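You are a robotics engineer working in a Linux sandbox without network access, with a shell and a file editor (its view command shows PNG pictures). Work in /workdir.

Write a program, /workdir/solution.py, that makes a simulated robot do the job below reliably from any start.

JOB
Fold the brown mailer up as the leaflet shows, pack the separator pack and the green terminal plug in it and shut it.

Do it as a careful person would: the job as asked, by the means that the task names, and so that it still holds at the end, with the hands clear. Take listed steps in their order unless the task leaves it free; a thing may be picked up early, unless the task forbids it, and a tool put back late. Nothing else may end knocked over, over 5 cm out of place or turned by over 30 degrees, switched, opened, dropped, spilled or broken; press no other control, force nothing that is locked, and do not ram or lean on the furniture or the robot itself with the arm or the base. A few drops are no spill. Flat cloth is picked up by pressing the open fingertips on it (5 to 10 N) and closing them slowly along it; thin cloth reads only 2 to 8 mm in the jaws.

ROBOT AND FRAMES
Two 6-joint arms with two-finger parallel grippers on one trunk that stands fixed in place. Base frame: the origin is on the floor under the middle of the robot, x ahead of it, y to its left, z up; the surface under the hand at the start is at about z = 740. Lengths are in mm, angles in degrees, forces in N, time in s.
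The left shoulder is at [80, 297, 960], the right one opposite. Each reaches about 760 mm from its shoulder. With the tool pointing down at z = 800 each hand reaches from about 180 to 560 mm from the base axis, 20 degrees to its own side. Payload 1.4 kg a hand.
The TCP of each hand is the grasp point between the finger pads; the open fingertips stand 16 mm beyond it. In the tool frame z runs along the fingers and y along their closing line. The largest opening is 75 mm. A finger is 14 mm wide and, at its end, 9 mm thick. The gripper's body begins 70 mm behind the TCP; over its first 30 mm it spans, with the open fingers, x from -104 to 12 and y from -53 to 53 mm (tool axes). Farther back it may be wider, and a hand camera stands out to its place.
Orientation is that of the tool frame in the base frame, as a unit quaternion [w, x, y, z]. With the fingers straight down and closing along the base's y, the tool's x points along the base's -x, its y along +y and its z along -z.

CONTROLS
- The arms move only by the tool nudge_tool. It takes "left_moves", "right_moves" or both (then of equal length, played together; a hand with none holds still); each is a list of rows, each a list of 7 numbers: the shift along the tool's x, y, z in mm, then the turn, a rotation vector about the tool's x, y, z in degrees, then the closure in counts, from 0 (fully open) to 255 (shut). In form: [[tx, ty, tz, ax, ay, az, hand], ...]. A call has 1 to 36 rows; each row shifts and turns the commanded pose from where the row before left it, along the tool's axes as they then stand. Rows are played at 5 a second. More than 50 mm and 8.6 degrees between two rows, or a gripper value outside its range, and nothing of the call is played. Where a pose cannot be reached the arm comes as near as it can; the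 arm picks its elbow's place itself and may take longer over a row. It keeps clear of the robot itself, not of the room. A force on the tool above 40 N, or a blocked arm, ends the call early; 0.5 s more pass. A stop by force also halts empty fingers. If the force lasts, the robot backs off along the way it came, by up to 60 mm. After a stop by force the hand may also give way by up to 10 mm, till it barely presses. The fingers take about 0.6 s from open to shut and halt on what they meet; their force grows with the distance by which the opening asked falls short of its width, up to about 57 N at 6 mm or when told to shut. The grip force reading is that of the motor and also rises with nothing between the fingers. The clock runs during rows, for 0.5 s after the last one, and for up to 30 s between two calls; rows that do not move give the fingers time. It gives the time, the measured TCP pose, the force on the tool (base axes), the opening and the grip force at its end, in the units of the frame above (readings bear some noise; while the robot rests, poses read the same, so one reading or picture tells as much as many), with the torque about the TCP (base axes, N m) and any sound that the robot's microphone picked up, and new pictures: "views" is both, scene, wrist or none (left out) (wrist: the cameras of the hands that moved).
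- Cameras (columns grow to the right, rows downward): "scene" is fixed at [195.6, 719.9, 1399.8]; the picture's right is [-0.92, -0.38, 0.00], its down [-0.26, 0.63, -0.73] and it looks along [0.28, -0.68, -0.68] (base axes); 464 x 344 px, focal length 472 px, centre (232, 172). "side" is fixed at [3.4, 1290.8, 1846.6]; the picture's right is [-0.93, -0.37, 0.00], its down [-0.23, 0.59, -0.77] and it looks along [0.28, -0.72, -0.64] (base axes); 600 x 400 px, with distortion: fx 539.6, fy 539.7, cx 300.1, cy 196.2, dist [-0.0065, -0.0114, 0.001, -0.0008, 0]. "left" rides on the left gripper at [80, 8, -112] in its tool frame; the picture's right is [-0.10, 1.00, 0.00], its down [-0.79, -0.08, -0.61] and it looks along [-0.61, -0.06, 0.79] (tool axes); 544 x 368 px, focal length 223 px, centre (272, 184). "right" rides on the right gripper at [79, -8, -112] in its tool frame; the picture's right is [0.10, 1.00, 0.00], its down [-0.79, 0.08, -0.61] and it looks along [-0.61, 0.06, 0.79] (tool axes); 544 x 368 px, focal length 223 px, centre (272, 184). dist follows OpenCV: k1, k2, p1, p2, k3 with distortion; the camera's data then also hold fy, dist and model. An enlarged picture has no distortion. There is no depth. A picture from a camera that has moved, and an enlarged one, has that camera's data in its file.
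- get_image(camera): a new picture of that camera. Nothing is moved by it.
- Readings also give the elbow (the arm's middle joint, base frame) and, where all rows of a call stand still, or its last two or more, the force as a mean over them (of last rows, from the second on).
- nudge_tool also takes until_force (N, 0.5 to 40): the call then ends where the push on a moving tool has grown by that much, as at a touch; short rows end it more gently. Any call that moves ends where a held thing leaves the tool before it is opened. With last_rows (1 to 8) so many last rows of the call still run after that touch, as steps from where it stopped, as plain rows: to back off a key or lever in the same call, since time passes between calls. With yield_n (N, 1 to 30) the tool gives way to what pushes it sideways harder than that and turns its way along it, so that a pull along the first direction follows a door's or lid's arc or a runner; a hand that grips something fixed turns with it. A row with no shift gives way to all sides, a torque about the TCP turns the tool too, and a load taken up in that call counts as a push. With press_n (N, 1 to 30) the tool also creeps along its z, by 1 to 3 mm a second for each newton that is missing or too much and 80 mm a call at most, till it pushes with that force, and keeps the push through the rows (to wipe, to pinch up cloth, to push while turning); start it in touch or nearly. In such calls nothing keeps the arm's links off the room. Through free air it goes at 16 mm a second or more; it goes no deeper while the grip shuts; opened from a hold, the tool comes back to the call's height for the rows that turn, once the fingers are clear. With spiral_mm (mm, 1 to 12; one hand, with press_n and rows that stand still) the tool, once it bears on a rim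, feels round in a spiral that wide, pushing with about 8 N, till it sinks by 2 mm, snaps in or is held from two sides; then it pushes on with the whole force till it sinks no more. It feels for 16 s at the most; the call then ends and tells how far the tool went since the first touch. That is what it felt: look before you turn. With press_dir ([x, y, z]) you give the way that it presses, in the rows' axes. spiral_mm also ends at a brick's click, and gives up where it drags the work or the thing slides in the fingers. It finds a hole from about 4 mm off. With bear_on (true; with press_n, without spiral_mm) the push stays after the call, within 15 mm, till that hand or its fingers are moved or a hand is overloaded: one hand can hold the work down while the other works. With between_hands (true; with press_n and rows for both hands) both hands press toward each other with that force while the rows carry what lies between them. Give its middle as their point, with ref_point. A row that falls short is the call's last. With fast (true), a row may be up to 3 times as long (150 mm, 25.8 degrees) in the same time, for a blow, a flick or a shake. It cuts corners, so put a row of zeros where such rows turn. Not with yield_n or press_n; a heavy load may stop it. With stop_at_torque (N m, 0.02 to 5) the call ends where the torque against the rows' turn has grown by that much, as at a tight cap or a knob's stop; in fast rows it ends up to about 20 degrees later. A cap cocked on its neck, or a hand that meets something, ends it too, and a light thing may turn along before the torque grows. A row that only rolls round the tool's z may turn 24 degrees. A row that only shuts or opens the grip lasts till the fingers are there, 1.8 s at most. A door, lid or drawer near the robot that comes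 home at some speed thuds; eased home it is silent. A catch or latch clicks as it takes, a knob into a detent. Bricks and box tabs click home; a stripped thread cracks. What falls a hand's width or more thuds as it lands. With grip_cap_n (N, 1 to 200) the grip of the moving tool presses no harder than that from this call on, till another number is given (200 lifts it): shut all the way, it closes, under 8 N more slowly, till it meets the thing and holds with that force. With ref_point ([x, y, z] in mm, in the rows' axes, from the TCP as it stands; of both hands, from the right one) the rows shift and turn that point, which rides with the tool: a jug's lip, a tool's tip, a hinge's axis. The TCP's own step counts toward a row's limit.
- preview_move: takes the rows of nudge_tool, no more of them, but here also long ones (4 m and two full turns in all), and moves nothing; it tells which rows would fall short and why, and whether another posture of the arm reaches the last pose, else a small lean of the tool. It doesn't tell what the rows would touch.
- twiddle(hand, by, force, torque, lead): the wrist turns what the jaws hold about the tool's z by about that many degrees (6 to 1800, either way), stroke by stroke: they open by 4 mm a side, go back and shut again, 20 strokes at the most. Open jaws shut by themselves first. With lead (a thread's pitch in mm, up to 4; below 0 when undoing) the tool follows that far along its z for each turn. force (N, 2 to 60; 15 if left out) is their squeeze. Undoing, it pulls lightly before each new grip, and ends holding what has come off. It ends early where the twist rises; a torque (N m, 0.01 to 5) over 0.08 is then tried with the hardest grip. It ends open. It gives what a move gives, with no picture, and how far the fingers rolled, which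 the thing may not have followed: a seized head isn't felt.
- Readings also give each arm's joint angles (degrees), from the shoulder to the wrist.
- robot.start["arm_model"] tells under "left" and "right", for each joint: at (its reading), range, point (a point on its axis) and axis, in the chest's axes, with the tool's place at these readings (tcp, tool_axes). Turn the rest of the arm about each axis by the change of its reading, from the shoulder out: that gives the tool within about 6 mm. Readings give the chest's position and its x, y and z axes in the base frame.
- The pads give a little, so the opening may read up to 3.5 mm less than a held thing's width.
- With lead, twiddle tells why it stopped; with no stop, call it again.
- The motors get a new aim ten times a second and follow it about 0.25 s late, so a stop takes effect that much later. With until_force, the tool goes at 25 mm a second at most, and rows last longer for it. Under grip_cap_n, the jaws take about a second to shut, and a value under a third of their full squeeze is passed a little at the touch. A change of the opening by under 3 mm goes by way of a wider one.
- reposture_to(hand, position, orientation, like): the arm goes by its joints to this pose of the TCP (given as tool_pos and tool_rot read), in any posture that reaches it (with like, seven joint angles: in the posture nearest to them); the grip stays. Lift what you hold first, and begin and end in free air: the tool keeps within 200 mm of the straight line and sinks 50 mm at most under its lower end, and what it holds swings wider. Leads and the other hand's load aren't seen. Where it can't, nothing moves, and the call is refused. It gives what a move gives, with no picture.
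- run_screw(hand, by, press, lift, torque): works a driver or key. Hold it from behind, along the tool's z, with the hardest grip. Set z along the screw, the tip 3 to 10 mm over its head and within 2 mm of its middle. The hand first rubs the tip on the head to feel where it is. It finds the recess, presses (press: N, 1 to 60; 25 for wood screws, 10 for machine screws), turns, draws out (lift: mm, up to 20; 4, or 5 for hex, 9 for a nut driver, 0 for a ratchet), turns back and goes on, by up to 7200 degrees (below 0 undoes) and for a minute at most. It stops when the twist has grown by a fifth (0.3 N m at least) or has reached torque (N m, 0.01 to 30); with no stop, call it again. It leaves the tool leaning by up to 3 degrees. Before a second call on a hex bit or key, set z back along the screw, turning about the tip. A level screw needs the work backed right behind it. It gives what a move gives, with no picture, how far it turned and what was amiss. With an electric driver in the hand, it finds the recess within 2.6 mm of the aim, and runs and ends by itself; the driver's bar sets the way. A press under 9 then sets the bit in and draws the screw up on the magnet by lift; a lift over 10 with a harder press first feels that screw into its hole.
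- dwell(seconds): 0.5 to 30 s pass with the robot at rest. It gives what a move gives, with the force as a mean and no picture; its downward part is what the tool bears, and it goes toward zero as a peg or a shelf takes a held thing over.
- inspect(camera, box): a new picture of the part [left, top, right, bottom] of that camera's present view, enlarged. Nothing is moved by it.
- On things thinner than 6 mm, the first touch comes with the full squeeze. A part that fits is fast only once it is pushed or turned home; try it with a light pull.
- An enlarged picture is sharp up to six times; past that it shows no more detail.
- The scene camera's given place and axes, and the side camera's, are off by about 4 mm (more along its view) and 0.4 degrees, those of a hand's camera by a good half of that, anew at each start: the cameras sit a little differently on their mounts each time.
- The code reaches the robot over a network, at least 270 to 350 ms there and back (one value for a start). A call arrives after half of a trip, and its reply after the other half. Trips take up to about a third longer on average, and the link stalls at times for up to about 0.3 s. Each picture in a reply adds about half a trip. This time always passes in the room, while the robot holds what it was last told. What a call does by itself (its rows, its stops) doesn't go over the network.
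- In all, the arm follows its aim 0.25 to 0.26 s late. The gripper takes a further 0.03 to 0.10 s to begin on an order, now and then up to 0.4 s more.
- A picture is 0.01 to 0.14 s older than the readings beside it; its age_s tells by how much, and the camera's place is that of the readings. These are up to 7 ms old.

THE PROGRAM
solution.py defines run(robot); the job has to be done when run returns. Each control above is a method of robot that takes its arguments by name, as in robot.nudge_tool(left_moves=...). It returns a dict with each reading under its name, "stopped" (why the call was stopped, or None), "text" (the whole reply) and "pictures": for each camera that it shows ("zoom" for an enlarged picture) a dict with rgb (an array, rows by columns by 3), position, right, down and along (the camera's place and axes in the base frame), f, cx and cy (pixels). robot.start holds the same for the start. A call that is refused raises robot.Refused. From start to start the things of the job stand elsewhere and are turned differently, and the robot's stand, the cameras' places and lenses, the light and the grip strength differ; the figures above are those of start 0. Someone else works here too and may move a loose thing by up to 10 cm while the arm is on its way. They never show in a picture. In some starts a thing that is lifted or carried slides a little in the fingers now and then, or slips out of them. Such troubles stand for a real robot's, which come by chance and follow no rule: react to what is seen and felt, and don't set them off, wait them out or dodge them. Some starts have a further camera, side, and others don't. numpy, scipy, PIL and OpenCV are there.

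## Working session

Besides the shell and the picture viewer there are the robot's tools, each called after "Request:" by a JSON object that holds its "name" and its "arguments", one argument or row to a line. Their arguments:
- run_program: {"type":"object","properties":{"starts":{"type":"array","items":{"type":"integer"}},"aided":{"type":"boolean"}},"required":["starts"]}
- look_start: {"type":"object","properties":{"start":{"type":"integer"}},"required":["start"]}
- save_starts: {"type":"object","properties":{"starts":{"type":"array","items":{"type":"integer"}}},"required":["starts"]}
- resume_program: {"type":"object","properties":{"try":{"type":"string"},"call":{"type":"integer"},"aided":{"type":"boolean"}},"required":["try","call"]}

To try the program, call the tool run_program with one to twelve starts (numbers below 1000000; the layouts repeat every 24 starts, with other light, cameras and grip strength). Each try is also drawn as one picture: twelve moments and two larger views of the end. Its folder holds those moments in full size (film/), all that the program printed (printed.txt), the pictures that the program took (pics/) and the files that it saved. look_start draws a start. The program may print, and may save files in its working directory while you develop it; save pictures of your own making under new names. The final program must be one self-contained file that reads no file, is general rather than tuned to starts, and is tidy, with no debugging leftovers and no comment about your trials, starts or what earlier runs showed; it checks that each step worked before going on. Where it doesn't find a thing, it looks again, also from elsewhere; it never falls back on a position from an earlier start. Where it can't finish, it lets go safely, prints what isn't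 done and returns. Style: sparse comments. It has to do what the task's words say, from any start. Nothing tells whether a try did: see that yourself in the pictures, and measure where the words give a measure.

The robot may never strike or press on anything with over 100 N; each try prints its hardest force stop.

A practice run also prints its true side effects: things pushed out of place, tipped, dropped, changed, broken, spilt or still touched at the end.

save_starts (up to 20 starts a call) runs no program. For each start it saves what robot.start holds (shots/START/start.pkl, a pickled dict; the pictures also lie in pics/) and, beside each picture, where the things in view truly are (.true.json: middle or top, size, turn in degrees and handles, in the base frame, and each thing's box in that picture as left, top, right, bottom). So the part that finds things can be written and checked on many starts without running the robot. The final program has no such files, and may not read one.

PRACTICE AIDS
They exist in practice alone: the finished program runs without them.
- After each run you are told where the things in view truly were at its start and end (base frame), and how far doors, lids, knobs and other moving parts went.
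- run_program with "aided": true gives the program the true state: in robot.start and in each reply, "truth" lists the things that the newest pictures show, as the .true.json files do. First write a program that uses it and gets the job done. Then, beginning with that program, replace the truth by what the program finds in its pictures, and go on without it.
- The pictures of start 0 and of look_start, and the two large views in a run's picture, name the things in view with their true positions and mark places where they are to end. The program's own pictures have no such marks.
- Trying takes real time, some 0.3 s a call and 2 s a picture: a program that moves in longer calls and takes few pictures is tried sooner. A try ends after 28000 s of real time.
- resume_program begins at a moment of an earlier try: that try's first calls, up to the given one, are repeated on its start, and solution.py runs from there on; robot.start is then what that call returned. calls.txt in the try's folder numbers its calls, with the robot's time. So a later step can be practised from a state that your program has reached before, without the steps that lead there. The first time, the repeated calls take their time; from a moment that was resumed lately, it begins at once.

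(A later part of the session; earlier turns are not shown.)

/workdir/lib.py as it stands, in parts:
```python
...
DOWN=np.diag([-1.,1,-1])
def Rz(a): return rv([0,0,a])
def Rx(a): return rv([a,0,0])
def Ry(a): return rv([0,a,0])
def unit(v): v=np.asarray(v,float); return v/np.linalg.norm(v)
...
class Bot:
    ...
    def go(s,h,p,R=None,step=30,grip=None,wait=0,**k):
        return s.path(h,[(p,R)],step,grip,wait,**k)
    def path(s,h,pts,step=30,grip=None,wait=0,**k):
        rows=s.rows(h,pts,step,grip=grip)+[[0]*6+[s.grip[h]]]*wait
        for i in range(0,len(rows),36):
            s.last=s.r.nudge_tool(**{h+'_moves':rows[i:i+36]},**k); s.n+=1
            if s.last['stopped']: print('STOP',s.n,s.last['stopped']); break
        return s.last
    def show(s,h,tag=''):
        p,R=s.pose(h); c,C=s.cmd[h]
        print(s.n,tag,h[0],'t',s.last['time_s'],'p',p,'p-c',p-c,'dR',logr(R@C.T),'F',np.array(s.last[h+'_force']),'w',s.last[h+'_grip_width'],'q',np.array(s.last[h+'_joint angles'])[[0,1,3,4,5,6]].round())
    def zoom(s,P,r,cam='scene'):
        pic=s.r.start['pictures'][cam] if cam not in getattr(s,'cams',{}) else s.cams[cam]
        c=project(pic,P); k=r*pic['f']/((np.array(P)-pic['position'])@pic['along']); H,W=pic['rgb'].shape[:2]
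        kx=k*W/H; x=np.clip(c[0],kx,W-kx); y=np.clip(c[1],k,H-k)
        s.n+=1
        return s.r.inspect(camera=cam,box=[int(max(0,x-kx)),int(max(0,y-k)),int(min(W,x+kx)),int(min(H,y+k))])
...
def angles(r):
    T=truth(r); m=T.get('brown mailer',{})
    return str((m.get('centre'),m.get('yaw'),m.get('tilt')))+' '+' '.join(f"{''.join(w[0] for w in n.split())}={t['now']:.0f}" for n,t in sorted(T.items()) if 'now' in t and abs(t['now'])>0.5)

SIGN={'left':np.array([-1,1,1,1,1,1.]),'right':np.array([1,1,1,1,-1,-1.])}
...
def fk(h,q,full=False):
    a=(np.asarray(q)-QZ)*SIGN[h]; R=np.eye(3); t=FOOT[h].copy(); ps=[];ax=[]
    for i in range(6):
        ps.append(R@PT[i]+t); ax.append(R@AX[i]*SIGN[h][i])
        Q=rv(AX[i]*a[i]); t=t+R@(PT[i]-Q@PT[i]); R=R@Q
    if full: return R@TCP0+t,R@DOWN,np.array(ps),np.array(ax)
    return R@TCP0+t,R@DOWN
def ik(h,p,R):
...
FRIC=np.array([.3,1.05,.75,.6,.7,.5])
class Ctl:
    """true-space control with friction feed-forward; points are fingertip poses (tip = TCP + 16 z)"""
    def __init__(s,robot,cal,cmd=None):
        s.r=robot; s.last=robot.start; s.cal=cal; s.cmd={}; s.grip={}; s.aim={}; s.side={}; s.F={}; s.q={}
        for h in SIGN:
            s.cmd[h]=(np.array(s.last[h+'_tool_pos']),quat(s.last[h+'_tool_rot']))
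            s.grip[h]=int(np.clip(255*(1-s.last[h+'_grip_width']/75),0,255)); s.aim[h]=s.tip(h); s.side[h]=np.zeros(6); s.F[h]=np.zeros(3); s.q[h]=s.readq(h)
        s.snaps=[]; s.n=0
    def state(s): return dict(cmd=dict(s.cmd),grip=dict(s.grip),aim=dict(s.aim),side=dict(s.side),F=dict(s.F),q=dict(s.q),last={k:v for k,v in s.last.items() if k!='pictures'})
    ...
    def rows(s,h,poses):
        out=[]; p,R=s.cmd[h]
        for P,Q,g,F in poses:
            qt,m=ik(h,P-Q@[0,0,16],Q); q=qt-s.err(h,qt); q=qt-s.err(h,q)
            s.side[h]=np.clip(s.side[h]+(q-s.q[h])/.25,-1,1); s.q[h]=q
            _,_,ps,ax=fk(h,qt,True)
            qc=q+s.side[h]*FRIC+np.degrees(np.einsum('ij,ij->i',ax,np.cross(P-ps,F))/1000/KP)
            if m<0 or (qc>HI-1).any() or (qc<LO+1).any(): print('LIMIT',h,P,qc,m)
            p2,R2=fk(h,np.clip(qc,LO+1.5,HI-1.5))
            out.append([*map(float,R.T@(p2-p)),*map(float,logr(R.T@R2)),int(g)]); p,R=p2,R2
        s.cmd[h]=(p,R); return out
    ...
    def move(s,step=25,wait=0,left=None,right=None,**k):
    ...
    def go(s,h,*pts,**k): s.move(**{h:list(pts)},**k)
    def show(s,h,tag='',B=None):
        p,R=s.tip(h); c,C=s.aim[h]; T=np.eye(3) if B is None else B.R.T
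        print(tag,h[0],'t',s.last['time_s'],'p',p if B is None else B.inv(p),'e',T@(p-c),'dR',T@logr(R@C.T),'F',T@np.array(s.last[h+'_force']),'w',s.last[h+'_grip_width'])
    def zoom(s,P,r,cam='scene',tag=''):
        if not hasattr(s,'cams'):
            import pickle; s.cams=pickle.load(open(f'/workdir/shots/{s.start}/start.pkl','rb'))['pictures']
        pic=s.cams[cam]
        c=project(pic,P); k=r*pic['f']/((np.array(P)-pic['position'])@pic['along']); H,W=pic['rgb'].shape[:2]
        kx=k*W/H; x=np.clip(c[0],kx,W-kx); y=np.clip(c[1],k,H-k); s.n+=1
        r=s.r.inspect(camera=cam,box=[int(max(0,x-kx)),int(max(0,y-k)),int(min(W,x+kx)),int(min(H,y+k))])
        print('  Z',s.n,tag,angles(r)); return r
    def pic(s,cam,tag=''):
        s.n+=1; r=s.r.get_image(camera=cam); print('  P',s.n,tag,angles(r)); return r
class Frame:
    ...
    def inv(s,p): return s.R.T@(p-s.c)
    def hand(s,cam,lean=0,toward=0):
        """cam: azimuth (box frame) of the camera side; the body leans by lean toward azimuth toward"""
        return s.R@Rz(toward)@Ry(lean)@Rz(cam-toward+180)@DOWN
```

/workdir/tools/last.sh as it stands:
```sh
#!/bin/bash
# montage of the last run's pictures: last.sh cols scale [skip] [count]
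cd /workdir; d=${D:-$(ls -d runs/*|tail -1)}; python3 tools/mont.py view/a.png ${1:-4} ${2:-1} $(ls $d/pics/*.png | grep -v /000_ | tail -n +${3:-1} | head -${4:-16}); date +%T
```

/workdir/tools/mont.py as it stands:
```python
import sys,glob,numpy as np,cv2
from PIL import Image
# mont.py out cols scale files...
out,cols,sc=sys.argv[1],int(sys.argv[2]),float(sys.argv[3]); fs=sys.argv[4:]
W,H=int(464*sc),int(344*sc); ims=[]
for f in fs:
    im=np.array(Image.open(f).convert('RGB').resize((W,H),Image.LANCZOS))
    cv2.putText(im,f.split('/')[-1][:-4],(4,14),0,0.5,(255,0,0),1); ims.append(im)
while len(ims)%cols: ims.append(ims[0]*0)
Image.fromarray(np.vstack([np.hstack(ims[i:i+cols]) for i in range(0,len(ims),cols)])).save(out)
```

Request:
{"name": "run_program", "arguments": {
  "starts": [22]
}}

```text
start 22: the program ran to its end; ended at 46 s after 81 calls; force stops 0; side effects: none; picture: runs/007_start22/film.png
truly, at the start (base frame, mm): brown mailer middle [365.0, -53.0, 741.0], turned -98.0 degrees; separator pack middle [488.0, 231.0, 749.0], turned 111.0 degrees; brown mailer inside top [369.0, -54.0, 742.0], turned -98.0 degrees; green terminal plug middle [605.0, -225.0, 749.0], turned -74.0 degrees; brown mailer left front ear middle [298.0, 64.0, 741.0], turned to -0.0 degrees (shut 90.0, open 0.0); brown mailer left wall top middle [385.0, 94.0, 741.0], turned to 0.0 degrees (shut 90.0, open 0.0); brown mailer left outer wall middle [381.0, 62.0, 741.0], turned to -0.0 degrees (shut 90.0, open 0.0); brown mailer left inner wall middle [389.0, 125.0, 741.0], turned to 0.0 degrees (shut 90.0, open 0.0); brown mailer front wall middle [283.0, -42.0, 741.0], turned to 0.0 degrees (shut 90.0, open 0.0); brown mailer left back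 ear middle [461.0, 42.0, 741.0], turned to 0.0 degrees (shut 90.0, open 0.0); brown mailer back wall middle [448.0, -64.0, 741.0], turned to -0.0 degrees (shut 90.0, open 0.0); brown mailer left lid wing middle [544.0, 23.0, 741.0], turned to 0.0 degrees (shut 90.0, open 0.0); brown mailer right front ear middle [269.0, -148.0, 741.0], turned to -0.0 degrees (shut 90.0, open 0.0); brown mailer right outer wall middle [349.0, -168.0, 741.0], turned to -0.0 degrees (shut 90.0, open 0.0); brown mailer lid middle [529.0, -76.0, 741.0], turned to -0.0 degrees (shut 90.0, open 0.0); brown mailer right inner wall middle [340.0, -231.0, 741.0], turned to 0.0 degrees (shut 90.0, open 0.0)
truly, at the end (base frame, mm): brown mailer middle [365.0, -53.0, 741.0], turned -98.0 degrees; separator pack middle [488.0, 231.0, 749.0], turned 111.0 degrees; brown mailer inside top [369.0, -54.0, 742.0], turned -98.0 degrees; green terminal plug middle [605.0, -225.0, 749.0], turned -74.0 degrees; brown mailer left front ear middle [298.0, 64.0, 741.0], turned to -0.0 degrees (shut 90.0, open 0.0); brown mailer front wall middle [283.0, -42.0, 741.0], turned to 0.0 degrees (shut 90.0, open 0.0); brown mailer left outer wall middle [381.0, 62.0, 741.0], turned to -0.0 degrees (shut 90.0, open 0.0); brown mailer right inner wall middle [340.0, -231.0, 741.0], turned to 0.0 degrees (shut 90.0, open 0.0); brown mailer left wall top middle [385.0, 94.0, 741.0], turned to 0.0 degrees (shut 90.0, open 0.0); brown mailer right wall top middle [345.0, -200.0, 741.0], turned to 0.0 degrees (shut 90.0, open 0.0); brown mailer right outer wall middle [349.0, -168.0, 741.0], turned to -0.0 degrees (shut 90.0, open 0.0); brown mailer left inner wall middle [389.0, 125.0, 741.0], turned to 0.0 degrees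 (shut 90.0, open 0.0); brown mailer left back ear middle [461.0, 42.0, 741.0], turned to 0.0 degrees (shut 90.0, open 0.0); brown mailer back wall middle [448.0, -64.0, 741.0], turned to -0.0 degrees (shut 90.0, open 0.0); brown mailer right front ear middle [269.0, -148.0, 741.0], turned to -0.0 degrees (shut 90.0, open 0.0); brown mailer right back ear middle [431.0, -170.0, 741.0], turned to 0.0 degrees (shut 90.0, open 0.0)
truly, parts that move: brown mailer left front ear turns from 90 (shut) to 0 (open) degrees: -0 at the start, -0 to -0 on the way, -0 at the end; brown mailer left wall top turns from 90 (shut) to 0 (open) degrees: 0 at the start, 0 to 0 on the way, 0 at the end; brown mailer left outer wall turns from 90 (shut) to 0 (open) degrees: -0 at the start, -0 to -0 on the way, -0 at the end; brown mailer left inner wall turns from 90 (shut) to 0 (open) degrees: 0 at the start, 0 to 0 on the way, 0 at the end; brown mailer front wall turns from 90 (shut) to 0 (open) degrees: 0 at the start, 0 to 0 on the way, 0 at the end; brown mailer left back ear turns from 90 (shut) to 0 (open) degrees: 0 at the start, 0 to 0 on the way, 0 at the end; brown mailer back wall turns from 90 (shut) to 0 (open) degrees: -0 at the start, -0 to -0 on the way, -0 at the end; brown mailer left lid wing turns from 90 (shut) to 0 (open) degrees: 0 at the start, 0 to 0 on the way, 0 at the end
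right hand would fall short: row 12, 13, 14, 15, 16, 17, 18, 19, 20, 21, 22, 23, 24, 25, 26, 27, 28, 29, 30, 31 (row 12: the arm would meet the other arm; short by 8.0 mm and 0.0 degrees; no clear posture reaches the last pose from here)
right hand would fall short: row 23, 24, 25, 26, 27, 28, 29, 30, 31 (row 23: the arm would meet the other arm; short by 9.0 mm and 0.0 degrees; no clear posture reaches the last pose from here; it does with the tool turned by [30.0, 0.0, 0.0] degrees about the base axes)
right hand would fall short: row 24, 25, 26, 27, 28, 29, 30, 31 (row 24: the arm would meet the other arm; short by 9.0 mm and 0.0 degrees; no clear posture reaches the last pose from here; it does with the tool turned by [30.0, 0.0, 0.0] degrees about the base axes)
every row is in reach
```

```bash
cd /workdir; python3 - <<'E'
import pickle,glob
log=pickle.load(open(sorted(glob.glob('runs/*/log.pkl'))[-1],'rb'))
for l in log[:30]: print(l[-1][:170])
E
```

```text
right hand would fall short: row 12, 13, 14, 15, 16, 17, 18, 19, 20, 21, 22, 23, 24, 25, 26, 27, 28, 29, 30, 31 (row 12: the arm would meet the other arm; short by 8.0 mm
right hand would fall short: row 23, 24, 25, 26, 27, 28, 29, 30, 31 (row 23: the arm would meet the other arm; short by 9.0 mm and 0.0 degrees; no clear posture reaches t
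right hand would fall short: row 24, 25, 26, 27, 28, 29, 30, 31 (row 24: the arm would meet the other arm; short by 3.0 mm and 0.0 degrees; no clear posture reaches the l
right hand would fall short: row 26, 27, 28, 29, 30, 31 (row 26: the arm would meet the other arm; short by 8.0 mm and 0.0 degrees; no clear posture reaches the last pose
right hand would fall short: row 14, 15, 16, 17, 18, 19, 20, 21, 22, 23, 24, 25, 26, 27, 28, 29, 30, 31 (row 14: the arm would meet the other arm; short by 6.0 mm and 0.0
right hand would fall short: row 26, 27, 28, 29, 30, 31 (row 26: the arm would meet the other arm; short by 10.0 mm and 0.0 degrees; no clear posture reaches the last pos
right hand would fall short: row 23, 24, 25, 26, 27, 28, 29, 30, 31 (row 23: the arm would meet the other arm; short by 5.0 mm and 0.0 degrees; no clear posture reaches t
right hand would fall short: row 15, 16, 17, 18, 19, 20, 21, 22, 23, 24, 25, 26, 27, 28, 29, 30, 31 (row 15: the arm would meet the other arm; short by 10.0 mm and 0.0 de
right hand would fall short: row 30, 31 (row 30: the arm would meet the other arm; short by 4.0 mm and 0.0 degrees; no clear posture reaches the last pose from here; it d
right hand would fall short: row 24, 25, 26, 27, 28, 29, 30, 31 (row 24: the arm would meet the other arm; short by 9.0 mm and 0.0 degrees; no clear posture reaches the l
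every row is in reach
right hand would fall short: row 26, 27, 28, 29, 30, 31 (row 26: the arm would meet the other arm; short by 8.0 mm and 0.0 degrees; no clear posture reaches the last pose
every row is in reach
right hand would fall short: row 31 (row 31: the arm would meet the other arm; short by 12.0 mm and 0.0 degrees; no clear posture reaches the last pose from here; it does
right hand would fall short: row 25, 26, 27, 28, 29, 30, 31 (row 25: the arm would meet the other arm; short by 6.0 mm and 0.0 degrees; no clear posture reaches the last 
every row is in reach
right hand would fall short: row 25, 26, 27, 28, 29, 30, 31 (row 25: the arm would meet the other arm; short by 4.0 mm and 0.0 degrees; no clear posture reaches the last 
every row is in reach
right hand would fall short: row 22, 23, 24, 25, 26, 27, 28, 29, 30, 31 (row 22: the arm would meet the other arm; short by 4.0 mm and 0.0 degrees; no clear posture reach
right hand would fall short: row 31 (row 31: the arm would meet the other arm; short by 9.0 mm and 0.0 degrees; no clear posture reaches the last pose from here; it does 
right hand would fall short: row 27, 28, 29, 30, 31 (row 27: the arm would meet the other arm; short by 6.0 mm and 0.0 degrees; no clear posture reaches the last pose fro
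every row is in reach
right hand would fall short: row 31 (row 31: the arm would meet the other arm; short by 8.0 mm and 0.0 degrees; no clear posture reaches the last pose from here; it does 
right hand would fall short: row 31 (row 31: the arm would meet the other arm; short by 3.0 mm and 0.0 degrees; no clear posture reaches the last pose from here; it does 
every row is in reach
right hand would fall short: row 29, 30, 31 (row 29: the arm would meet the other arm; short by 3.0 mm and 0.0 degrees; no clear posture reaches the last pose from here; 
right hand would fall short: row 21, 22, 23, 24, 25, 26, 27, 28, 29, 30, 31 (row 21: the arm would meet the other arm; short by 11.0 mm and 0.0 degrees; no clear posture 
right hand would fall short: row 17, 18, 19, 20, 21, 22, 23, 24, 25, 26, 27, 28, 29, 30, 31 (row 17: the arm would meet the other arm; short by 8.0 mm and 0.0 degrees; no
right hand would fall short: row 26, 27, 28, 29, 30, 31 (row 26: the arm would meet the other arm; short by 11.0 mm and 0.0 degrees; no clear posture reaches the last pos
right hand would fall short: row 20, 21, 22, 23, 24, 25, 26, 27, 28, 29, 30, 31 (row 20: the arm would meet the other arm; short by 9.0 mm and 0.0 degrees; no clear postu
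```

```bash
cd /workdir; cat > hand.py <<'E'
from lib import *
from scipy.spatial import cKDTree, ConvexHull
def boxv(x,y,z): return np.array([(a,b,c) for a in x for b in y for c in z],float)
def cylv(c,ax,r,l0,l1,n=12):
    ax=unit(ax); u=unit(np.cross(ax,[.3,.5,.8])); v=np.cross(ax,u)
    return np.array([c+ax*l+r*(u*np.cos(a)+v*np.sin(a)) for l in (l0,l1) for a in np.arange(n)*2*np.pi/n])
def finger_parts():
    tip=np.array([(6,0,16),(-5,0,16),(6,4,16),(-5,4,16),(8,0,-10),(-27,0,-10),(8,9,-10),(-27,8,-10)],float)
    mid=np.array([(8,0,-10),(-27,0,-10),(8,9,-10),(-27,8,-10),(10,0,-45),(-58,0,-45),(10,26,-45),(-58,14,-45)],float)
    top=np.array([(10,0,-45),(-58,0,-45),(10,26,-45),(-58,14,-45),(11,0,-68),(-92,0,-60),(-92,0,-68),(11,32,-58),(11,32,-68),(-92,18,-60),(-92,18,-68)],float)
    return [tip,mid,top]
def hand_parts(h,w):
    P={}
    for s in (1,-1):
        for i,f in enumerate(finger_parts()): P[f'f{i}{"+-"[s<0]}']=(f+[0,w/2,0])*[1,s,1]
    P['body']=boxv((-104,12),(-53,53),(-100,-70)); P['motor']=cylv(np.array([-44.,0,0]),[0,0,1],29,-195,-100)
    P['lug']=boxv((-102,-72),(-16,16),(-125,-100))
    cy=8 if h=='left' else -8
    P['cam']=boxv((-13,13),(-13,13),(-24,0))@Ry(-37.6).T+[80,cy,-112]; P['stick']=boxv((-5,80),(cy-4,cy+4),(-128,-120))
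    return P
def surf(V,step=5):
    out=[]
    for t in V[ConvexHull(V).simplices]:
        n=int(max(np.linalg.norm(t-np.roll(t,1,0),axis=1))/step)+1
        i,j=np.mgrid[:n+1,:n+1]; m=i+j<=n; a,b=i[m]/n,j[m]/n
        out.append(t[0]+a[:,None]*(t[1]-t[0])+b[:,None]*(t[2]-t[0]))
    out=np.vstack(out); return out[np.unique(np.round(out/(step*.6)),axis=0,return_index=True)[1]]
_c={}
def cloud(h,p,R,w=0,arm=True):
    if (h,w) not in _c:
        P=hand_parts(h,w); S={k:surf(v) for k,v in P.items()}; _c[h,w]=np.vstack(list(S.values())),np.concatenate([[k]*len(v) for k,v in S.items()])
    X,L=_c[h,w]; X=X@R.T+p
    if arm:
        q=ik(h,p,R)[0]; _,_,ps,ax=fk(h,q,True); a5=ax[4]*SIGN[h][4]
        for n,V in (('j5',cylv(ps[4],a5,30,28,75)),('j4',cylv(ps[3],ax[3],32,-35,35)),('l4',cylv(ps[4]+a5*50,ps[3]-ps[4],28,0,85)),('fore',cylv(ps[3],ps[2]+unit(np.cross(ps[3]-ps[2],ax[3]))*60-ps[3],28,0,250))):
            S=surf(V,9); X=np.vstack([X,S]); L=np.r_[L,[n]*len(S)]
    return X,L
def gap(A,B):
    d,i=cKDTree(A[0]).query(B[0]); j=np.argmin(d); return d[j],A[1][i[j]],B[1][j]
E
cat > tools/marg.py <<'E'
import sys,pickle,re; sys.path.insert(0,'/workdir')
from hand import *
log=pickle.load(open('runs/007_start22/log.pkl','rb')); o=[]
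for (pl,Rl),ql,P0,PR,HR,t in log:
    A=cloud('left',*fk('left',ql)); m=re.search(r'\(row (\d+): ([^;]*); short by ([\d.]+)',t)
    if m:
        k=int(m[1])-1; P=P0+(PR-P0)*k/30+unit(P0-PR)*float(m[3])
    else: P=PR
    d,a,b=gap(A,cloud('right',P-HR@[0,0,16],HR)); o.append(f"{'hit ' if m else 'free'} {d:4.0f} {a}/{b}")
print(' | '.join(sorted(o)))
E
python3 tools/marg.py
```

```text
free    0 body/body | free    0 cam/body | free    0 f0-/f1+ | free    0 f1+/f1+ | free    0 f1-/f0+ | free    0 f2-/f1+ | free    0 f2-/f1- | free    0 stick/body | free    1 body/body | free    1 lug/cam | free    1 stick/f2- | hit     0 body/body | hit     0 body/body | hit     0 body/body | hit     0 body/body | hit     0 body/body | hit     0 body/body | hit     0 body/body | hit     0 body/body | hit     0 body/body | hit     0 body/body | hit     0 body/body | hit     0 body/body | hit     0 body/body | hit     0 body/f1+ | hit     0 body/f2+ | hit     0 body/f2+ | hit     0 body/f2+ | hit     0 body/f2+ | hit     0 body/f2+ | hit     0 body/f2+ | hit     0 body/f2- | hit     0 body/motor | hit     0 cam/body | hit     0 cam/body | hit     0 cam/lug | hit     0 f0+/f2+ | hit     0 f1-/f0+ | hit     0 f1-/f1+ | hit     0 f1-/f2+ | hit     0 f2+/f2+ | hit     0 f2-/f0+ | hit     0 f2-/f2+ | hit     0 lug/body | hit     0 stick/body | hit     1 body/body | hit     1 body/body | hit     1 body/body | hit     1 body/body | hit     1 body/body | hit     1 body/body | hit     1 body/body | hit     1 body/body | hit     1 body/body | hit     1 body/body | hit     1 body/f2+ | hit     1 body/f2+ | hit     1 f2-/body | hit     1 f2-/body | hit     1 j5/cam | hit     2 body/body | hit     2 body/body | hit     2 body/f1+ | hit     2 cam/body | hit     2 cam/motor | hit     4 body/body | hit     4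 body/body | hit     8 cam/j5 | hit     9 j5/body | hit    19 body/body | hit    22 j5/j5 | hit    28 j5/j5
```

```bash
cd /workdir; cat > tools/marg.py <<'E'
import sys,pickle,re; sys.path.insert(0,'/workdir')
from hand import *
log=pickle.load(open('runs/007_start22/log.pkl','rb')); o=[]
for (pl,Rl),ql,P0,PR,HR,t in log:
    A=cloud('left',*fk('left',ql)); m=re.search(r'\(row (\d+): ([^;]*); short by ([\d.]+)',t)
    k=int(m[1])-1 if m else 31
    g=[]
    for j in range(31):
        d,a,b=gap(A,cloud('right',P0+(PR-P0)*j/30-HR@[0,0,16],HR)); g.append(d)
        if d<3 or j==k-1: break
    o.append(f"{k}:{j} {d:.0f} {a}/{b}")
print(' | '.join(o))
E
python3 tools/marg.py
```

```text
11:10 28 j5/j5 | 22:21 1 body/body | 23:22 5 body/f1+ | 25:22 2 body/body | 13:12 20 body/body | 25:22 1 body/body | 22:21 1 cam/body | 14:13 21 j5/j5 | 29:25 1 body/f1+ | 23:22 2 body/body | 31:28 1 body/body | 25:21 1 body/f2- | 31:28 1 body/f1+ | 30:20 1 body/body | 24:18 1 body/body | 31:28 1 body/body | 24:20 2 body/body | 31:25 2 body/f2- | 21:20 4 cam/motor | 30:26 1 body/body | 26:25 10 cam/j5 | 31:25 1 cam/f2+ | 30:18 1 cam/body | 30:22 2 cam/body | 31:25 2 f0-/f0- | 28:17 3 cam/body | 20:13 3 cam/body | 16:12 1 body/body | 25:19 1 body/body | 19:17 0 body/body | 27:19 2 body/body | 16:11 1 body/body | 31:25 1 body/cam | 30:23 1 body/f2+ | 14:13 1 body/f2+ | 9:6 1 body/body | 14:12 1 body/body | 25:19 2 body/body | 14:12 1 lug/body | 12:7 1 body/body | 14:11 2 body/body | 11:5 1 body/body | 13:9 2 body/body | 31:19 1 body/body | 15:12 2 body/body | 14:12 1 body/body | 24:19 1 body/body | 31:14 3 body/body | 27:18 2 body/body | 26:18 2 body/body | 19:17 0 body/body | 18:11 3 body/body | 18:11 1 body/body | 19:10 2 body/body | 21:20 4 body/body | 31:26 1 body/body | 18:16 2 body/body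 | 24:23 3 j5/cam | 30:21 2 body/body | 31:23 2 body/cam | 25:22 1 body/body | 30:20 1 body/body | 25:20 1 body/body | 20:19 4 body/body | 27:26 1 body/f1+ | 30:26 2 body/body | 12:11 5 body/body | 27:24 0 body/f1+ | 24:15 1 cam/body | 17:16 8 j5/body | 28:20 1 body/f2+ | 24:20 1 stick/cam
```

```bash
cd /workdir; cat > solution.py <<'E'
import sys,time,pickle; sys.path.insert(0,'/workdir')
from lib import *
def run(robot):
    c=Ctl(robot,{h:pickle.load(open(f'/workdir/cal22_{h}.pkl','rb')) for h in SIGN}); c.start=22
    B=Frame([365,-53.3],-98.0)
    HL=B.hand(-150,35,-170)
    HR=B.R@Rx(6)@Ry(20)@Rz(180)@DOWN
    sg=np.sign((HR@[0,1,0])@(B.R@[0,-1,0]))
    off=HR@[0,sg*37.5,0]+HR@[5,0,0]
    def R(u,v,z,F=(0,0,0)): return (B(u,v,z)-off,HR,0,B.R@np.array(F,float))
    c.move(left=[(B(-60,10,80),HL,255)],right=[R(60,-125,80)])
    c.go('left',(B(-60,10,4),),step=12); c.show('left','hover',B)
    c.go('left',(B(-60,10,2),None,None,[0,0,-10]),wait=1); c.show('left','hold',B)
    c.go('right',R(60,-125,30),R(60,-125,3),step=12); c.show('right','hover',B)
    c.go('right',R(60,-125,0,(0,0,-2)),wait=1); c.show('right','table',B)
    c.zoom(B(60,-110,10),45); c.pic('right')
    c.go('right',R(60,-113,0,(0,0,-2)),R(60,-113,0,(0,4,-2)),step=3,wait=1); c.show('right','edge',B)
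    c.zoom(B(60,-110,10),45); c.pic('right')
    def arc(a,f): 
        a=np.radians(a); return R(60,-53.4-60*np.cos(a),60*np.sin(a),[0,f*np.cos(a),-f*np.sin(a)])
    c.go('right',*[arc(a,4) for a in (3,6,10,15,20)],step=5,wait=1); c.show('right','arc',B)
    c.zoom(B(60,-110,10),45); c.pic('right')
    c.go('right',*[arc(a,3) for a in (25,30,35,40,45)],step=5,wait=1); c.show('right','arc',B)
    c.zoom(B(30,-70,10),100)
    c.go('right',R(60,-115,50),step=8); c.show('right','off',B)
    c.zoom(B(30,-70,10),100)
E
```

```text
(no output)
```

Request:
{"name": "run_program", "arguments": {
  "starts": [22],
  "aided": true
}}

```text
start 22: the program ran to its end; ended at 24 s after 17 calls; force stops 0; side effects: spares box is still touched; picture: runs/008_start22/film.png
truly, at the start (base frame, mm): brown mailer middle [365.0, -53.0, 741.0], turned -98.0 degrees; separator pack middle [488.0, 231.0, 749.0], turned 111.0 degrees; brown mailer inside top [369.0, -54.0, 742.0], turned -98.0 degrees; green terminal plug middle [605.0, -225.0, 749.0], turned -74.0 degrees; brown mailer left front ear middle [298.0, 64.0, 741.0], turned to -0.0 degrees (shut 90.0, open 0.0); brown mailer left wall top middle [385.0, 94.0, 741.0], turned to 0.0 degrees (shut 90.0, open 0.0); brown mailer left outer wall middle [381.0, 62.0, 741.0], turned to -0.0 degrees (shut 90.0, open 0.0); brown mailer left inner wall middle [389.0, 125.0, 741.0], turned to 0.0 degrees (shut 90.0, open 0.0); brown mailer front wall middle [283.0, -42.0, 741.0], turned to 0.0 degrees (shut 90.0, open 0.0); brown mailer left back ear middle [461.0, 42.0, 741.0], turned to 0.0 degrees (shut 90.0, open 0.0); brown mailer back wall middle [448.0, -64.0, 741.0], turned to -0.0 degrees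 (shut 90.0, open 0.0); brown mailer left lid wing middle [544.0, 23.0, 741.0], turned to 0.0 degrees (shut 90.0, open 0.0); brown mailer right front ear middle [269.0, -148.0, 741.0], turned to -0.0 degrees (shut 90.0, open 0.0); brown mailer right outer wall middle [349.0, -168.0, 741.0], turned to -0.0 degrees (shut 90.0, open 0.0); brown mailer lid middle [529.0, -76.0, 741.0], turned to -0.0 degrees (shut 90.0, open 0.0); brown mailer right inner wall middle [340.0, -231.0, 741.0], turned to 0.0 degrees (shut 90.0, open 0.0)
truly, at the end (base frame, mm): brown mailer middle [365.0, -53.0, 741.0], turned -98.0 degrees; separator pack middle [488.0, 231.0, 749.0], turned 111.0 degrees; brown mailer inside top [369.0, -54.0, 742.0], turned -98.0 degrees; green terminal plug middle [605.0, -225.0, 749.0], turned -74.0 degrees; brown mailer left outer wall middle [381.0, 62.0, 741.0], turned to 0.0 degrees (shut 90.0, open 0.0); brown mailer right front ear middle [269.0, -148.0, 741.0], turned to -0.0 degrees (shut 90.0, open 0.0); brown mailer left wall top middle [385.0, 94.0, 741.0], turned to -0.0 degrees (shut 90.0, open 0.0); brown mailer left back ear middle [461.0, 41.0, 741.0], turned to 0.0 degrees (shut 90.0, open 0.0); brown mailer front wall middle [283.0, -42.0, 741.0], turned to 0.0 degrees (shut 90.0, open 0.0); brown mailer left front ear middle [299.0, 64.0, 741.0], turned to 0.0 degrees (shut 90.0, open 0.0); brown mailer back wall middle [448.0, -65.0, 741.0], turned to 0.0 degrees (shut 90.0, open 0.0); brown mailer left inner wall middle [390.0, 125.0, 741.0], turned to -0.0 degrees (shut 90.0, open 0.0); brown mailer right outer wall middle [349.0, -168.0, 741.0], turned to -0.0 degrees (shut 90.0, open 0.0); brown mailer right wall top middle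 [345.0, -200.0, 741.0], turned to -0.0 degrees (shut 90.0, open 0.0); brown mailer right inner wall middle [341.0, -232.0, 741.0], turned to -0.0 degrees (shut 90.0, open 0.0); brown mailer left lid wing middle [544.0, 23.0, 741.0], turned to 0.0 degrees (shut 90.0, open 0.0)
truly, parts that move: brown mailer left front ear turns from 90 (shut) to 0 (open) degrees: -0 at the start, -0 to -0 on the way, 0 at the end; brown mailer left wall top turns from 90 (shut) to 0 (open) degrees: 0 at the start, 0 to 0 on the way, -0 at the end; brown mailer left outer wall turns from 90 (shut) to 0 (open) degrees: -0 at the start, -0 to -0 on the way, 0 at the end; brown mailer left inner wall turns from 90 (shut) to 0 (open) degrees: 0 at the start, 0 to 0 on the way, -0 at the end; brown mailer front wall turns from 90 (shut) to 0 (open) degrees: 0 at the start, 0 to 0 on the way, 0 at the end; brown mailer left back ear turns from 90 (shut) to 0 (open) degrees: 0 at the start, 0 to 0 on the way, 0 at the end; brown mailer back wall turns from 90 (shut) to 0 (open) degrees: -0 at the start, -0 to -0 on the way, 0 at the end; brown mailer left lid wing turns from 90 (shut) to 0 (open) degrees: 0 at the start, 0 to 0 on the way, 0 at the end
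hover l t 6.4 p [-61.5   5.4   3. ] e [-1.5 -4.6 -1. ] dR [-0.7  0.4 -0. ] F [-0.2 -1.1  2. ] w 0.0
hold l t 8.0 p [-61.5   6.4   0. ] e [-1.5 -3.6 -2. ] dR [-0.4  0.2 -0. ] F [ 1.  -0.5 12.7] w 0.0
hover r t 10.4 p [ 60.  -92.2   6.4] e [ 4.7 -4.3 -2.2] dR [-0.7 -1.2  0.3] F [ 2.1 -0.2  8.6] w 74.9
table r t 11.6 p [ 60.  -92.7   6. ] e [ 4.7 -4.8  0.4] dR [-0.8 -1.3  0.3] F [ 0.2 -0.3 14.8] w 74.9
  Z 6  ([365.0, -53.0, 741.0], -98.0, 0) 
  P 7  ([365.0, -53.0, 741.0], -98.0, 0) 
edge r t 14.7 p [ 62.8 -88.8   3.5] e [  7.5 -13.   -2.1] dR [-3.4 -1.5 -0.2] F [ 4.  -8.7  9.2] w 75.0
  Z 9  ([365.0, -53.0, 741.0], -98.0, 0) 
  P 10  ([365.0, -53.0, 741.0], -98.0, 0) 
arc r t 17.9 p [ 48.2 -52.2  31.6] e [-7.1 20.5  5.5] dR [ 4.2  1.5 -0.3] F [-1.  -1.7 -3.5] w 75.0
  Z 12  ([365.0, -53.0, 741.0], -98.0, 0) 
  P 13  ([365.0, -53.0, 741.0], -98.0, 0) 
arc r t 21.8 p [ 56.7 -47.6  48.2] e [ 1.4 11.1  0.1] dR [ 2.1 -0.2 -0.4] F [-1.1 -0.3 -2.9] w 75.0
  Z 15  ([365.0, -53.0, 741.0], -98.0, 0) 
off r t 23.6 p [ 56.5 -75.6  54.8] e [ 1.2  2.3 -0.8] dR [ 0.6 -0.3 -0. ] F [-1.6  2.6 -1.2] w 75.0
  Z 17  ([365.0, -53.0, 741.0], -98.0, 0)
```

```bash
cd /workdir; tools/last.sh
```

```text
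07:59:04
```

View /workdir/view/a.png

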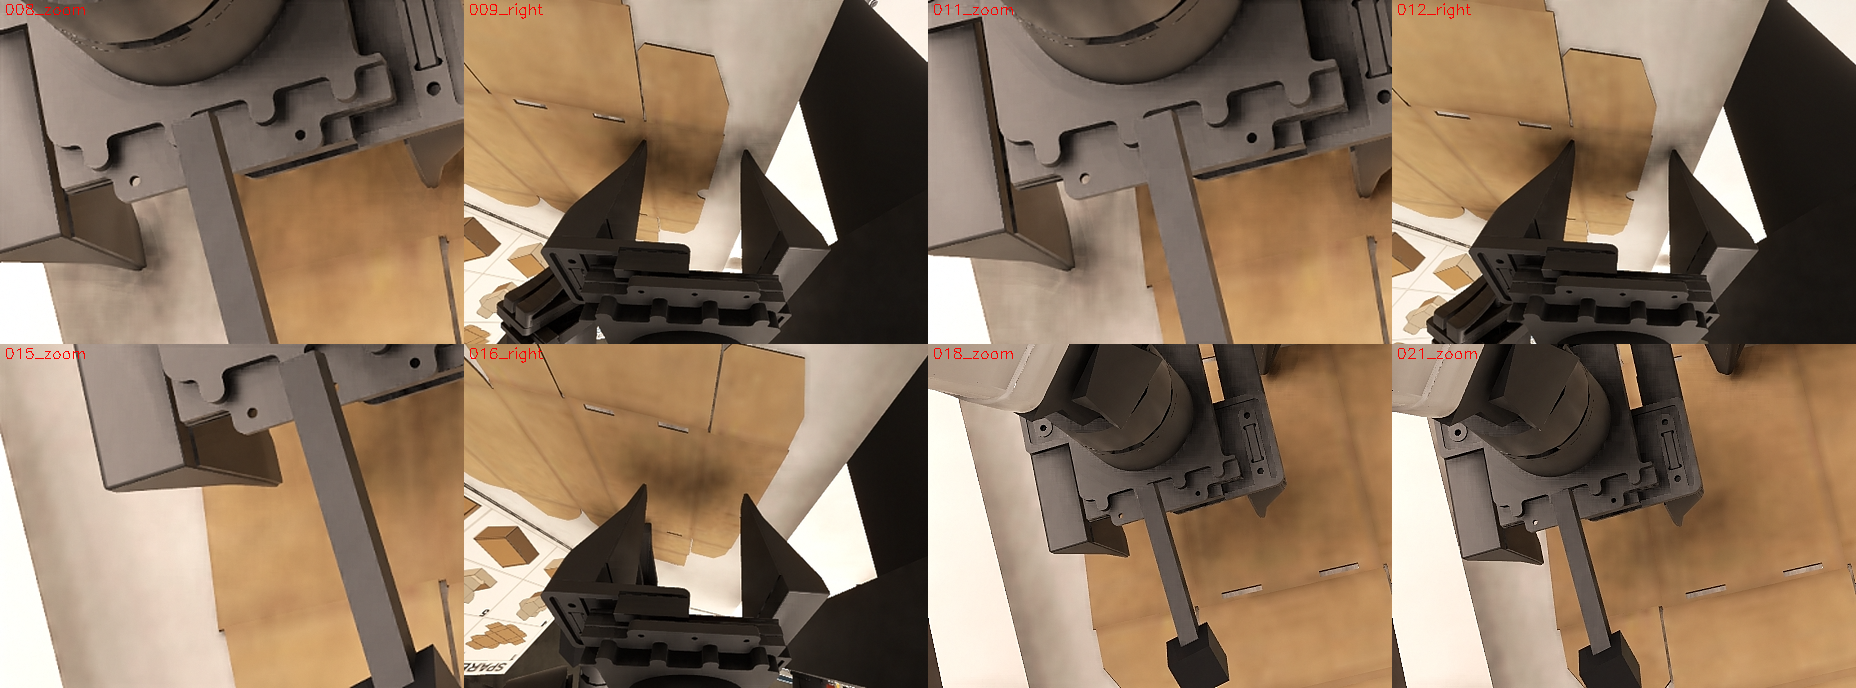

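```bash
cd /workdir; python3 - <<'E'
s=open('lib.py').read()
s=s.replace("qc=q+s.side[h]*FRIC+","qc=q+s.ff[h]*s.side[h]*FRIC+").replace("s.snaps=[]; s.n=0","s.snaps=[]; s.n=0; s.ff={h:1 for h in SIGN}")
open('lib.py','w').write(s)
E
cat > solution.py <<'E'
import sys,time,pickle; sys.path.insert(0,'/workdir')
from lib import *
def run(robot):
    c=Ctl(robot,{h:pickle.load(open(f'/workdir/cal22_{h}.pkl','rb')) for h in SIGN}); c.start=22
    B=Frame([365,-53.3],-98.0)
    HL=B.hand(-150,35,-170)
    HR=B.R@Rx(6)@Ry(20)@Rz(180)@DOWN
    sg=np.sign((HR@[0,1,0])@(B.R@[0,-1,0]))
    off=HR@[0,sg*37.5,0]+HR@[5,0,0]
    def R(u,v,z,F=(0,0,0)): return (B(u,v,z)-off,HR,0,B.R@np.array(F,float))
    def show(t):
        p,Q=c.tip('right'); print(t,B.inv(p+Q@[5,sg*37.5,0]),B.R.T@c.last['right_force'])
    def z(): c.n+=1; print(angles(robot.inspect(camera='right',box=[230,110,400,225])))
    c.move(left=[(B(-60,10,80),HL,255)],right=[R(60,-117,80)])
    c.go('left',(B(-60,10,4),),(B(-60,10,2),None,None,[0,0,-12]),step=12)
    c.go('right',R(60,-117,30),R(60,-117,0),step=8); show('down')
    c.ff['right']=0
    c.go('right',R(60,-117,0,(0,0,-6)),R(60,-113,0,(0,6,-6)),step=3,wait=1); show('side'); z()
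    for N in (4,2,0,-2):
        c.go('right',R(60,-113,0,(0,6,-N-1)),R(60,-113,0,(0,6,-N)),wait=1); show(N)
        if N in (2,-2): z()
    def arc(a,f,up): 
        a=np.radians(a); return R(60,-53.4-60*np.cos(a),60*np.sin(a),[0,f*np.cos(a),up-f*np.sin(a)])
    c.go('right',*[arc(a,6,2) for a in (2,4,6,8,10,12)],step=5,wait=1); show('arc'); z()
    c.go('right',*[arc(a,4,2) for a in (15,20,25,30,35,40,45)],step=5,wait=1); show('arc'); z()
    c.ff['right']=1
    c.go('right',R(60,-115,50),step=8); show('off')
    c.pic('right')
E
```

```text
(no output)
```

Request:
{"name": "run_program", "arguments": {
  "starts": [22],
  "aided": true
}}

```text
start 22: the program ran to its end; ended at 27 s after 17 calls; force stops 0; side effects: spares box is still touched; picture: runs/009_start22/film.png
truly, at the start (base frame, mm): brown mailer middle [365.0, -53.0, 741.0], turned -98.0 degrees; separator pack middle [488.0, 231.0, 749.0], turned 111.0 degrees; brown mailer inside top [369.0, -54.0, 742.0], turned -98.0 degrees; green terminal plug middle [605.0, -225.0, 749.0], turned -74.0 degrees; brown mailer left front ear middle [298.0, 64.0, 741.0], turned to -0.0 degrees (shut 90.0, open 0.0); brown mailer left wall top middle [385.0, 94.0, 741.0], turned to 0.0 degrees (shut 90.0, open 0.0); brown mailer left outer wall middle [381.0, 62.0, 741.0], turned to -0.0 degrees (shut 90.0, open 0.0); brown mailer left inner wall middle [389.0, 125.0, 741.0], turned to 0.0 degrees (shut 90.0, open 0.0); brown mailer front wall middle [283.0, -42.0, 741.0], turned to 0.0 degrees (shut 90.0, open 0.0); brown mailer left back ear middle [461.0, 42.0, 741.0], turned to 0.0 degrees (shut 90.0, open 0.0); brown mailer back wall middle [448.0, -64.0, 741.0], turned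 to -0.0 degrees (shut 90.0, open 0.0); brown mailer left lid wing middle [544.0, 23.0, 741.0], turned to 0.0 degrees (shut 90.0, open 0.0); brown mailer right front ear middle [269.0, -148.0, 741.0], turned to -0.0 degrees (shut 90.0, open 0.0); brown mailer right outer wall middle [349.0, -168.0, 741.0], turned to -0.0 degrees (shut 90.0, open 0.0); brown mailer lid middle [529.0, -76.0, 741.0], turned to -0.0 degrees (shut 90.0, open 0.0); brown mailer right inner wall middle [340.0, -231.0, 741.0], turned to 0.0 degrees (shut 90.0, open 0.0)
truly, at the end (base frame, mm): brown mailer middle [369.0, -54.0, 741.0], turned -96.0 degrees; separator pack middle [488.0, 231.0, 749.0], turned 111.0 degrees; brown mailer inside top [373.0, -54.0, 742.0], turned -96.0 degrees; green terminal plug middle [605.0, -225.0, 749.0], turned -74.0 degrees; brown mailer left outer wall middle [380.0, 61.0, 741.0], turned to 0.0 degrees (shut 90.0, open 0.0); brown mailer left wall top middle [383.0, 94.0, 741.0], turned to 0.0 degrees (shut 90.0, open 0.0); brown mailer right front ear middle [277.0, -152.0, 741.0], turned to 0.0 degrees (shut 90.0, open 0.0); brown mailer left back ear middle [460.0, 44.0, 741.0], turned to 0.1 degrees (shut 90.0, open 0.0); brown mailer left front ear middle [298.0, 60.0, 741.0], turned to 0.0 degrees (shut 90.0, open 0.0); brown mailer front wall middle [286.0, -46.0, 741.0], turned to 0.0 degrees (shut 90.0, open 0.0); brown mailer back wall middle [452.0, -62.0, 741.0], turned to 0.0 degrees (shut 90.0, open 0.0); brown mailer left inner wall middle [386.0, 125.0, 741.0], turned to 0.0 degrees (shut 90.0, open 0.0); brown mailer right outer wall middle [357.0, -169.0, 741.0], turned to 0.1 degrees (shut 90.0, open 0.0); brown mailer right wall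 top middle [354.0, -202.0, 741.0], turned to -0.0 degrees (shut 90.0, open 0.0); brown mailer right inner wall middle [351.0, -233.0, 741.0], turned to -0.0 degrees (shut 90.0, open 0.0); brown mailer left lid wing middle [545.0, 29.0, 741.0], turned to 0.0 degrees (shut 90.0, open 0.0)
truly, parts that move: brown mailer left front ear turns from 90 (shut) to 0 (open) degrees: -0 at the start, -0 to -0 on the way, 0 at the end; brown mailer left wall top turns from 90 (shut) to 0 (open) degrees: 0 at the start, 0 to 0 on the way, 0 at the end; brown mailer left outer wall turns from 90 (shut) to 0 (open) degrees: -0 at the start, -0 to -0 on the way, 0 at the end; brown mailer left inner wall turns from 90 (shut) to 0 (open) degrees: 0 at the start, 0 to 0 on the way, 0 at the end; brown mailer front wall turns from 90 (shut) to 0 (open) degrees: 0 at the start, 0 to 0 on the way, 0 at the end; brown mailer left back ear turns from 90 (shut) to 0 (open) degrees: 0 at the start, 0 to 0.1 on the way, 0.1 at the end; brown mailer back wall turns from 90 (shut) to 0 (open) degrees: -0 at the start, -0 to -0 on the way, 0 at the end; brown mailer left lid wing turns from 90 (shut) to 0 (open) degrees: 0 at the start, 0 to 0 on the way, 0 at the end
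down [  65.4 -120.8    1.1] [ 1.8  0.3 13.2]
side [  67.6 -117.5    0.7] [ 3.5 -7.5  9.8]
([365.0, -53.0, 741.0], -98.0, 0) 
4 [  67.6 -117.2    0.9] [ 3.1 -7.6  8.7]
2 [  67.6 -116.7    1. ] [ 5.3 -7.4  6.2]
([365.0, -53.0, 741.0], -98.0, 0) 
0 [  67.4 -115.8    1.1] [ 3.  -6.8  4.9]
-2 [ 44.3 -77.   10.1] [-0.  -0.6 -1.4]
([369.0, -54.0, 741.0], -96.0, 0) 
arc [ 45.4 -76.   16. ] [-1.3  0.3 -3.2]
([369.0, -54.0, 741.0], -96.0, 0) 
arc [ 59.9 -82.3  36.7] [-0.7 -1.  -2.9]
([369.0, -54.0, 741.0], -96.0, 0) 
off [  63.6 -110.1   48.6] [-3.1  3.7 -2.6]
  P 17  ([369.0, -54.0, 741.0], -96.0, 0)
```

```bash
cd /workdir; tools/last.sh 3
```

```text
08:01:09
```

View /workdir/view/a.png

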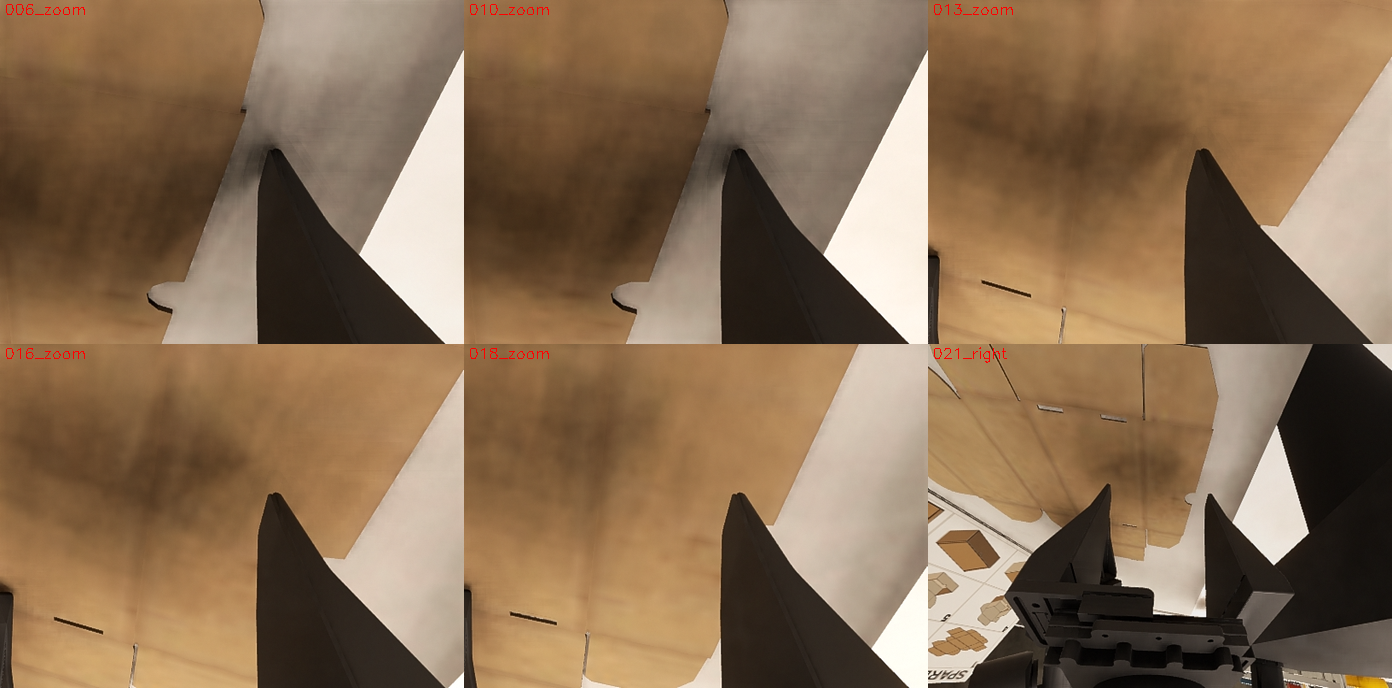

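```bash
cd /workdir; cat > solution.py <<'E'
import sys,time,pickle; sys.path.insert(0,'/workdir')
from lib import *
def run(robot):
    c=Ctl(robot,{h:pickle.load(open(f'/workdir/cal22_{h}.pkl','rb')) for h in SIGN}); c.start=22
    B=Frame([365,-53.3],-98.0)
    def H(a): return B.R@Rx(-a)@Ry(10)@Rz(180)@DOWN
    sg=np.sign((H(0)@[0,1,0])@(B.R@[0,-1,0]))
    def R(u,v,z,a,w,g,F=(0,0,0)): return (B(u,v,z)-H(a)@[5,-sg*w/2,0],H(a),g,B.R@np.array(F,float))
    def show(t):
        p,Q=c.tip('right'); w=c.last['right_grip_width']
        print(t,B.inv(p+Q@[5,sg*w/2,0]),B.inv(p+Q@[5,-sg*w/2,0]),B.R.T@c.last['right_force'],w,c.last['right_grip_force'])
    def z(): c.n+=1; print(angles(robot.inspect(camera='right',box=[120,60,420,260])))
    c.move(left=[(B(-220,0,150),)],right=[R(40,-43,60,-1.3,75,0)])
    c.go('right',R(40,-43,8,-1.3,75,0),step=10,wait=1); show('hover')
    c.ff['right']=0
    c.go('right',R(40,-43,2,-1.3,75,0,(0,0,-14)),wait=1); show('down'); z()
    c.go('right',R(40,-43,2,-1.3,72,255,(0,0,-14)),wait=8,grip_cap_n=10); show('shut'); z()
    w=c.last['right_grip_width']
    for a in (8,16,24,32):
        c.go('right',R(40,-43,2,a-4,w,255,(0,0,-12)),R(40,-43,2,a,w,255,(0,0,-12)),wait=2); show(a); z()
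    c.go('right',R(40,-43,2,32,75,0,(0,0,-12)),wait=4); show('open'); z()
E
```

```text
(no output)
```

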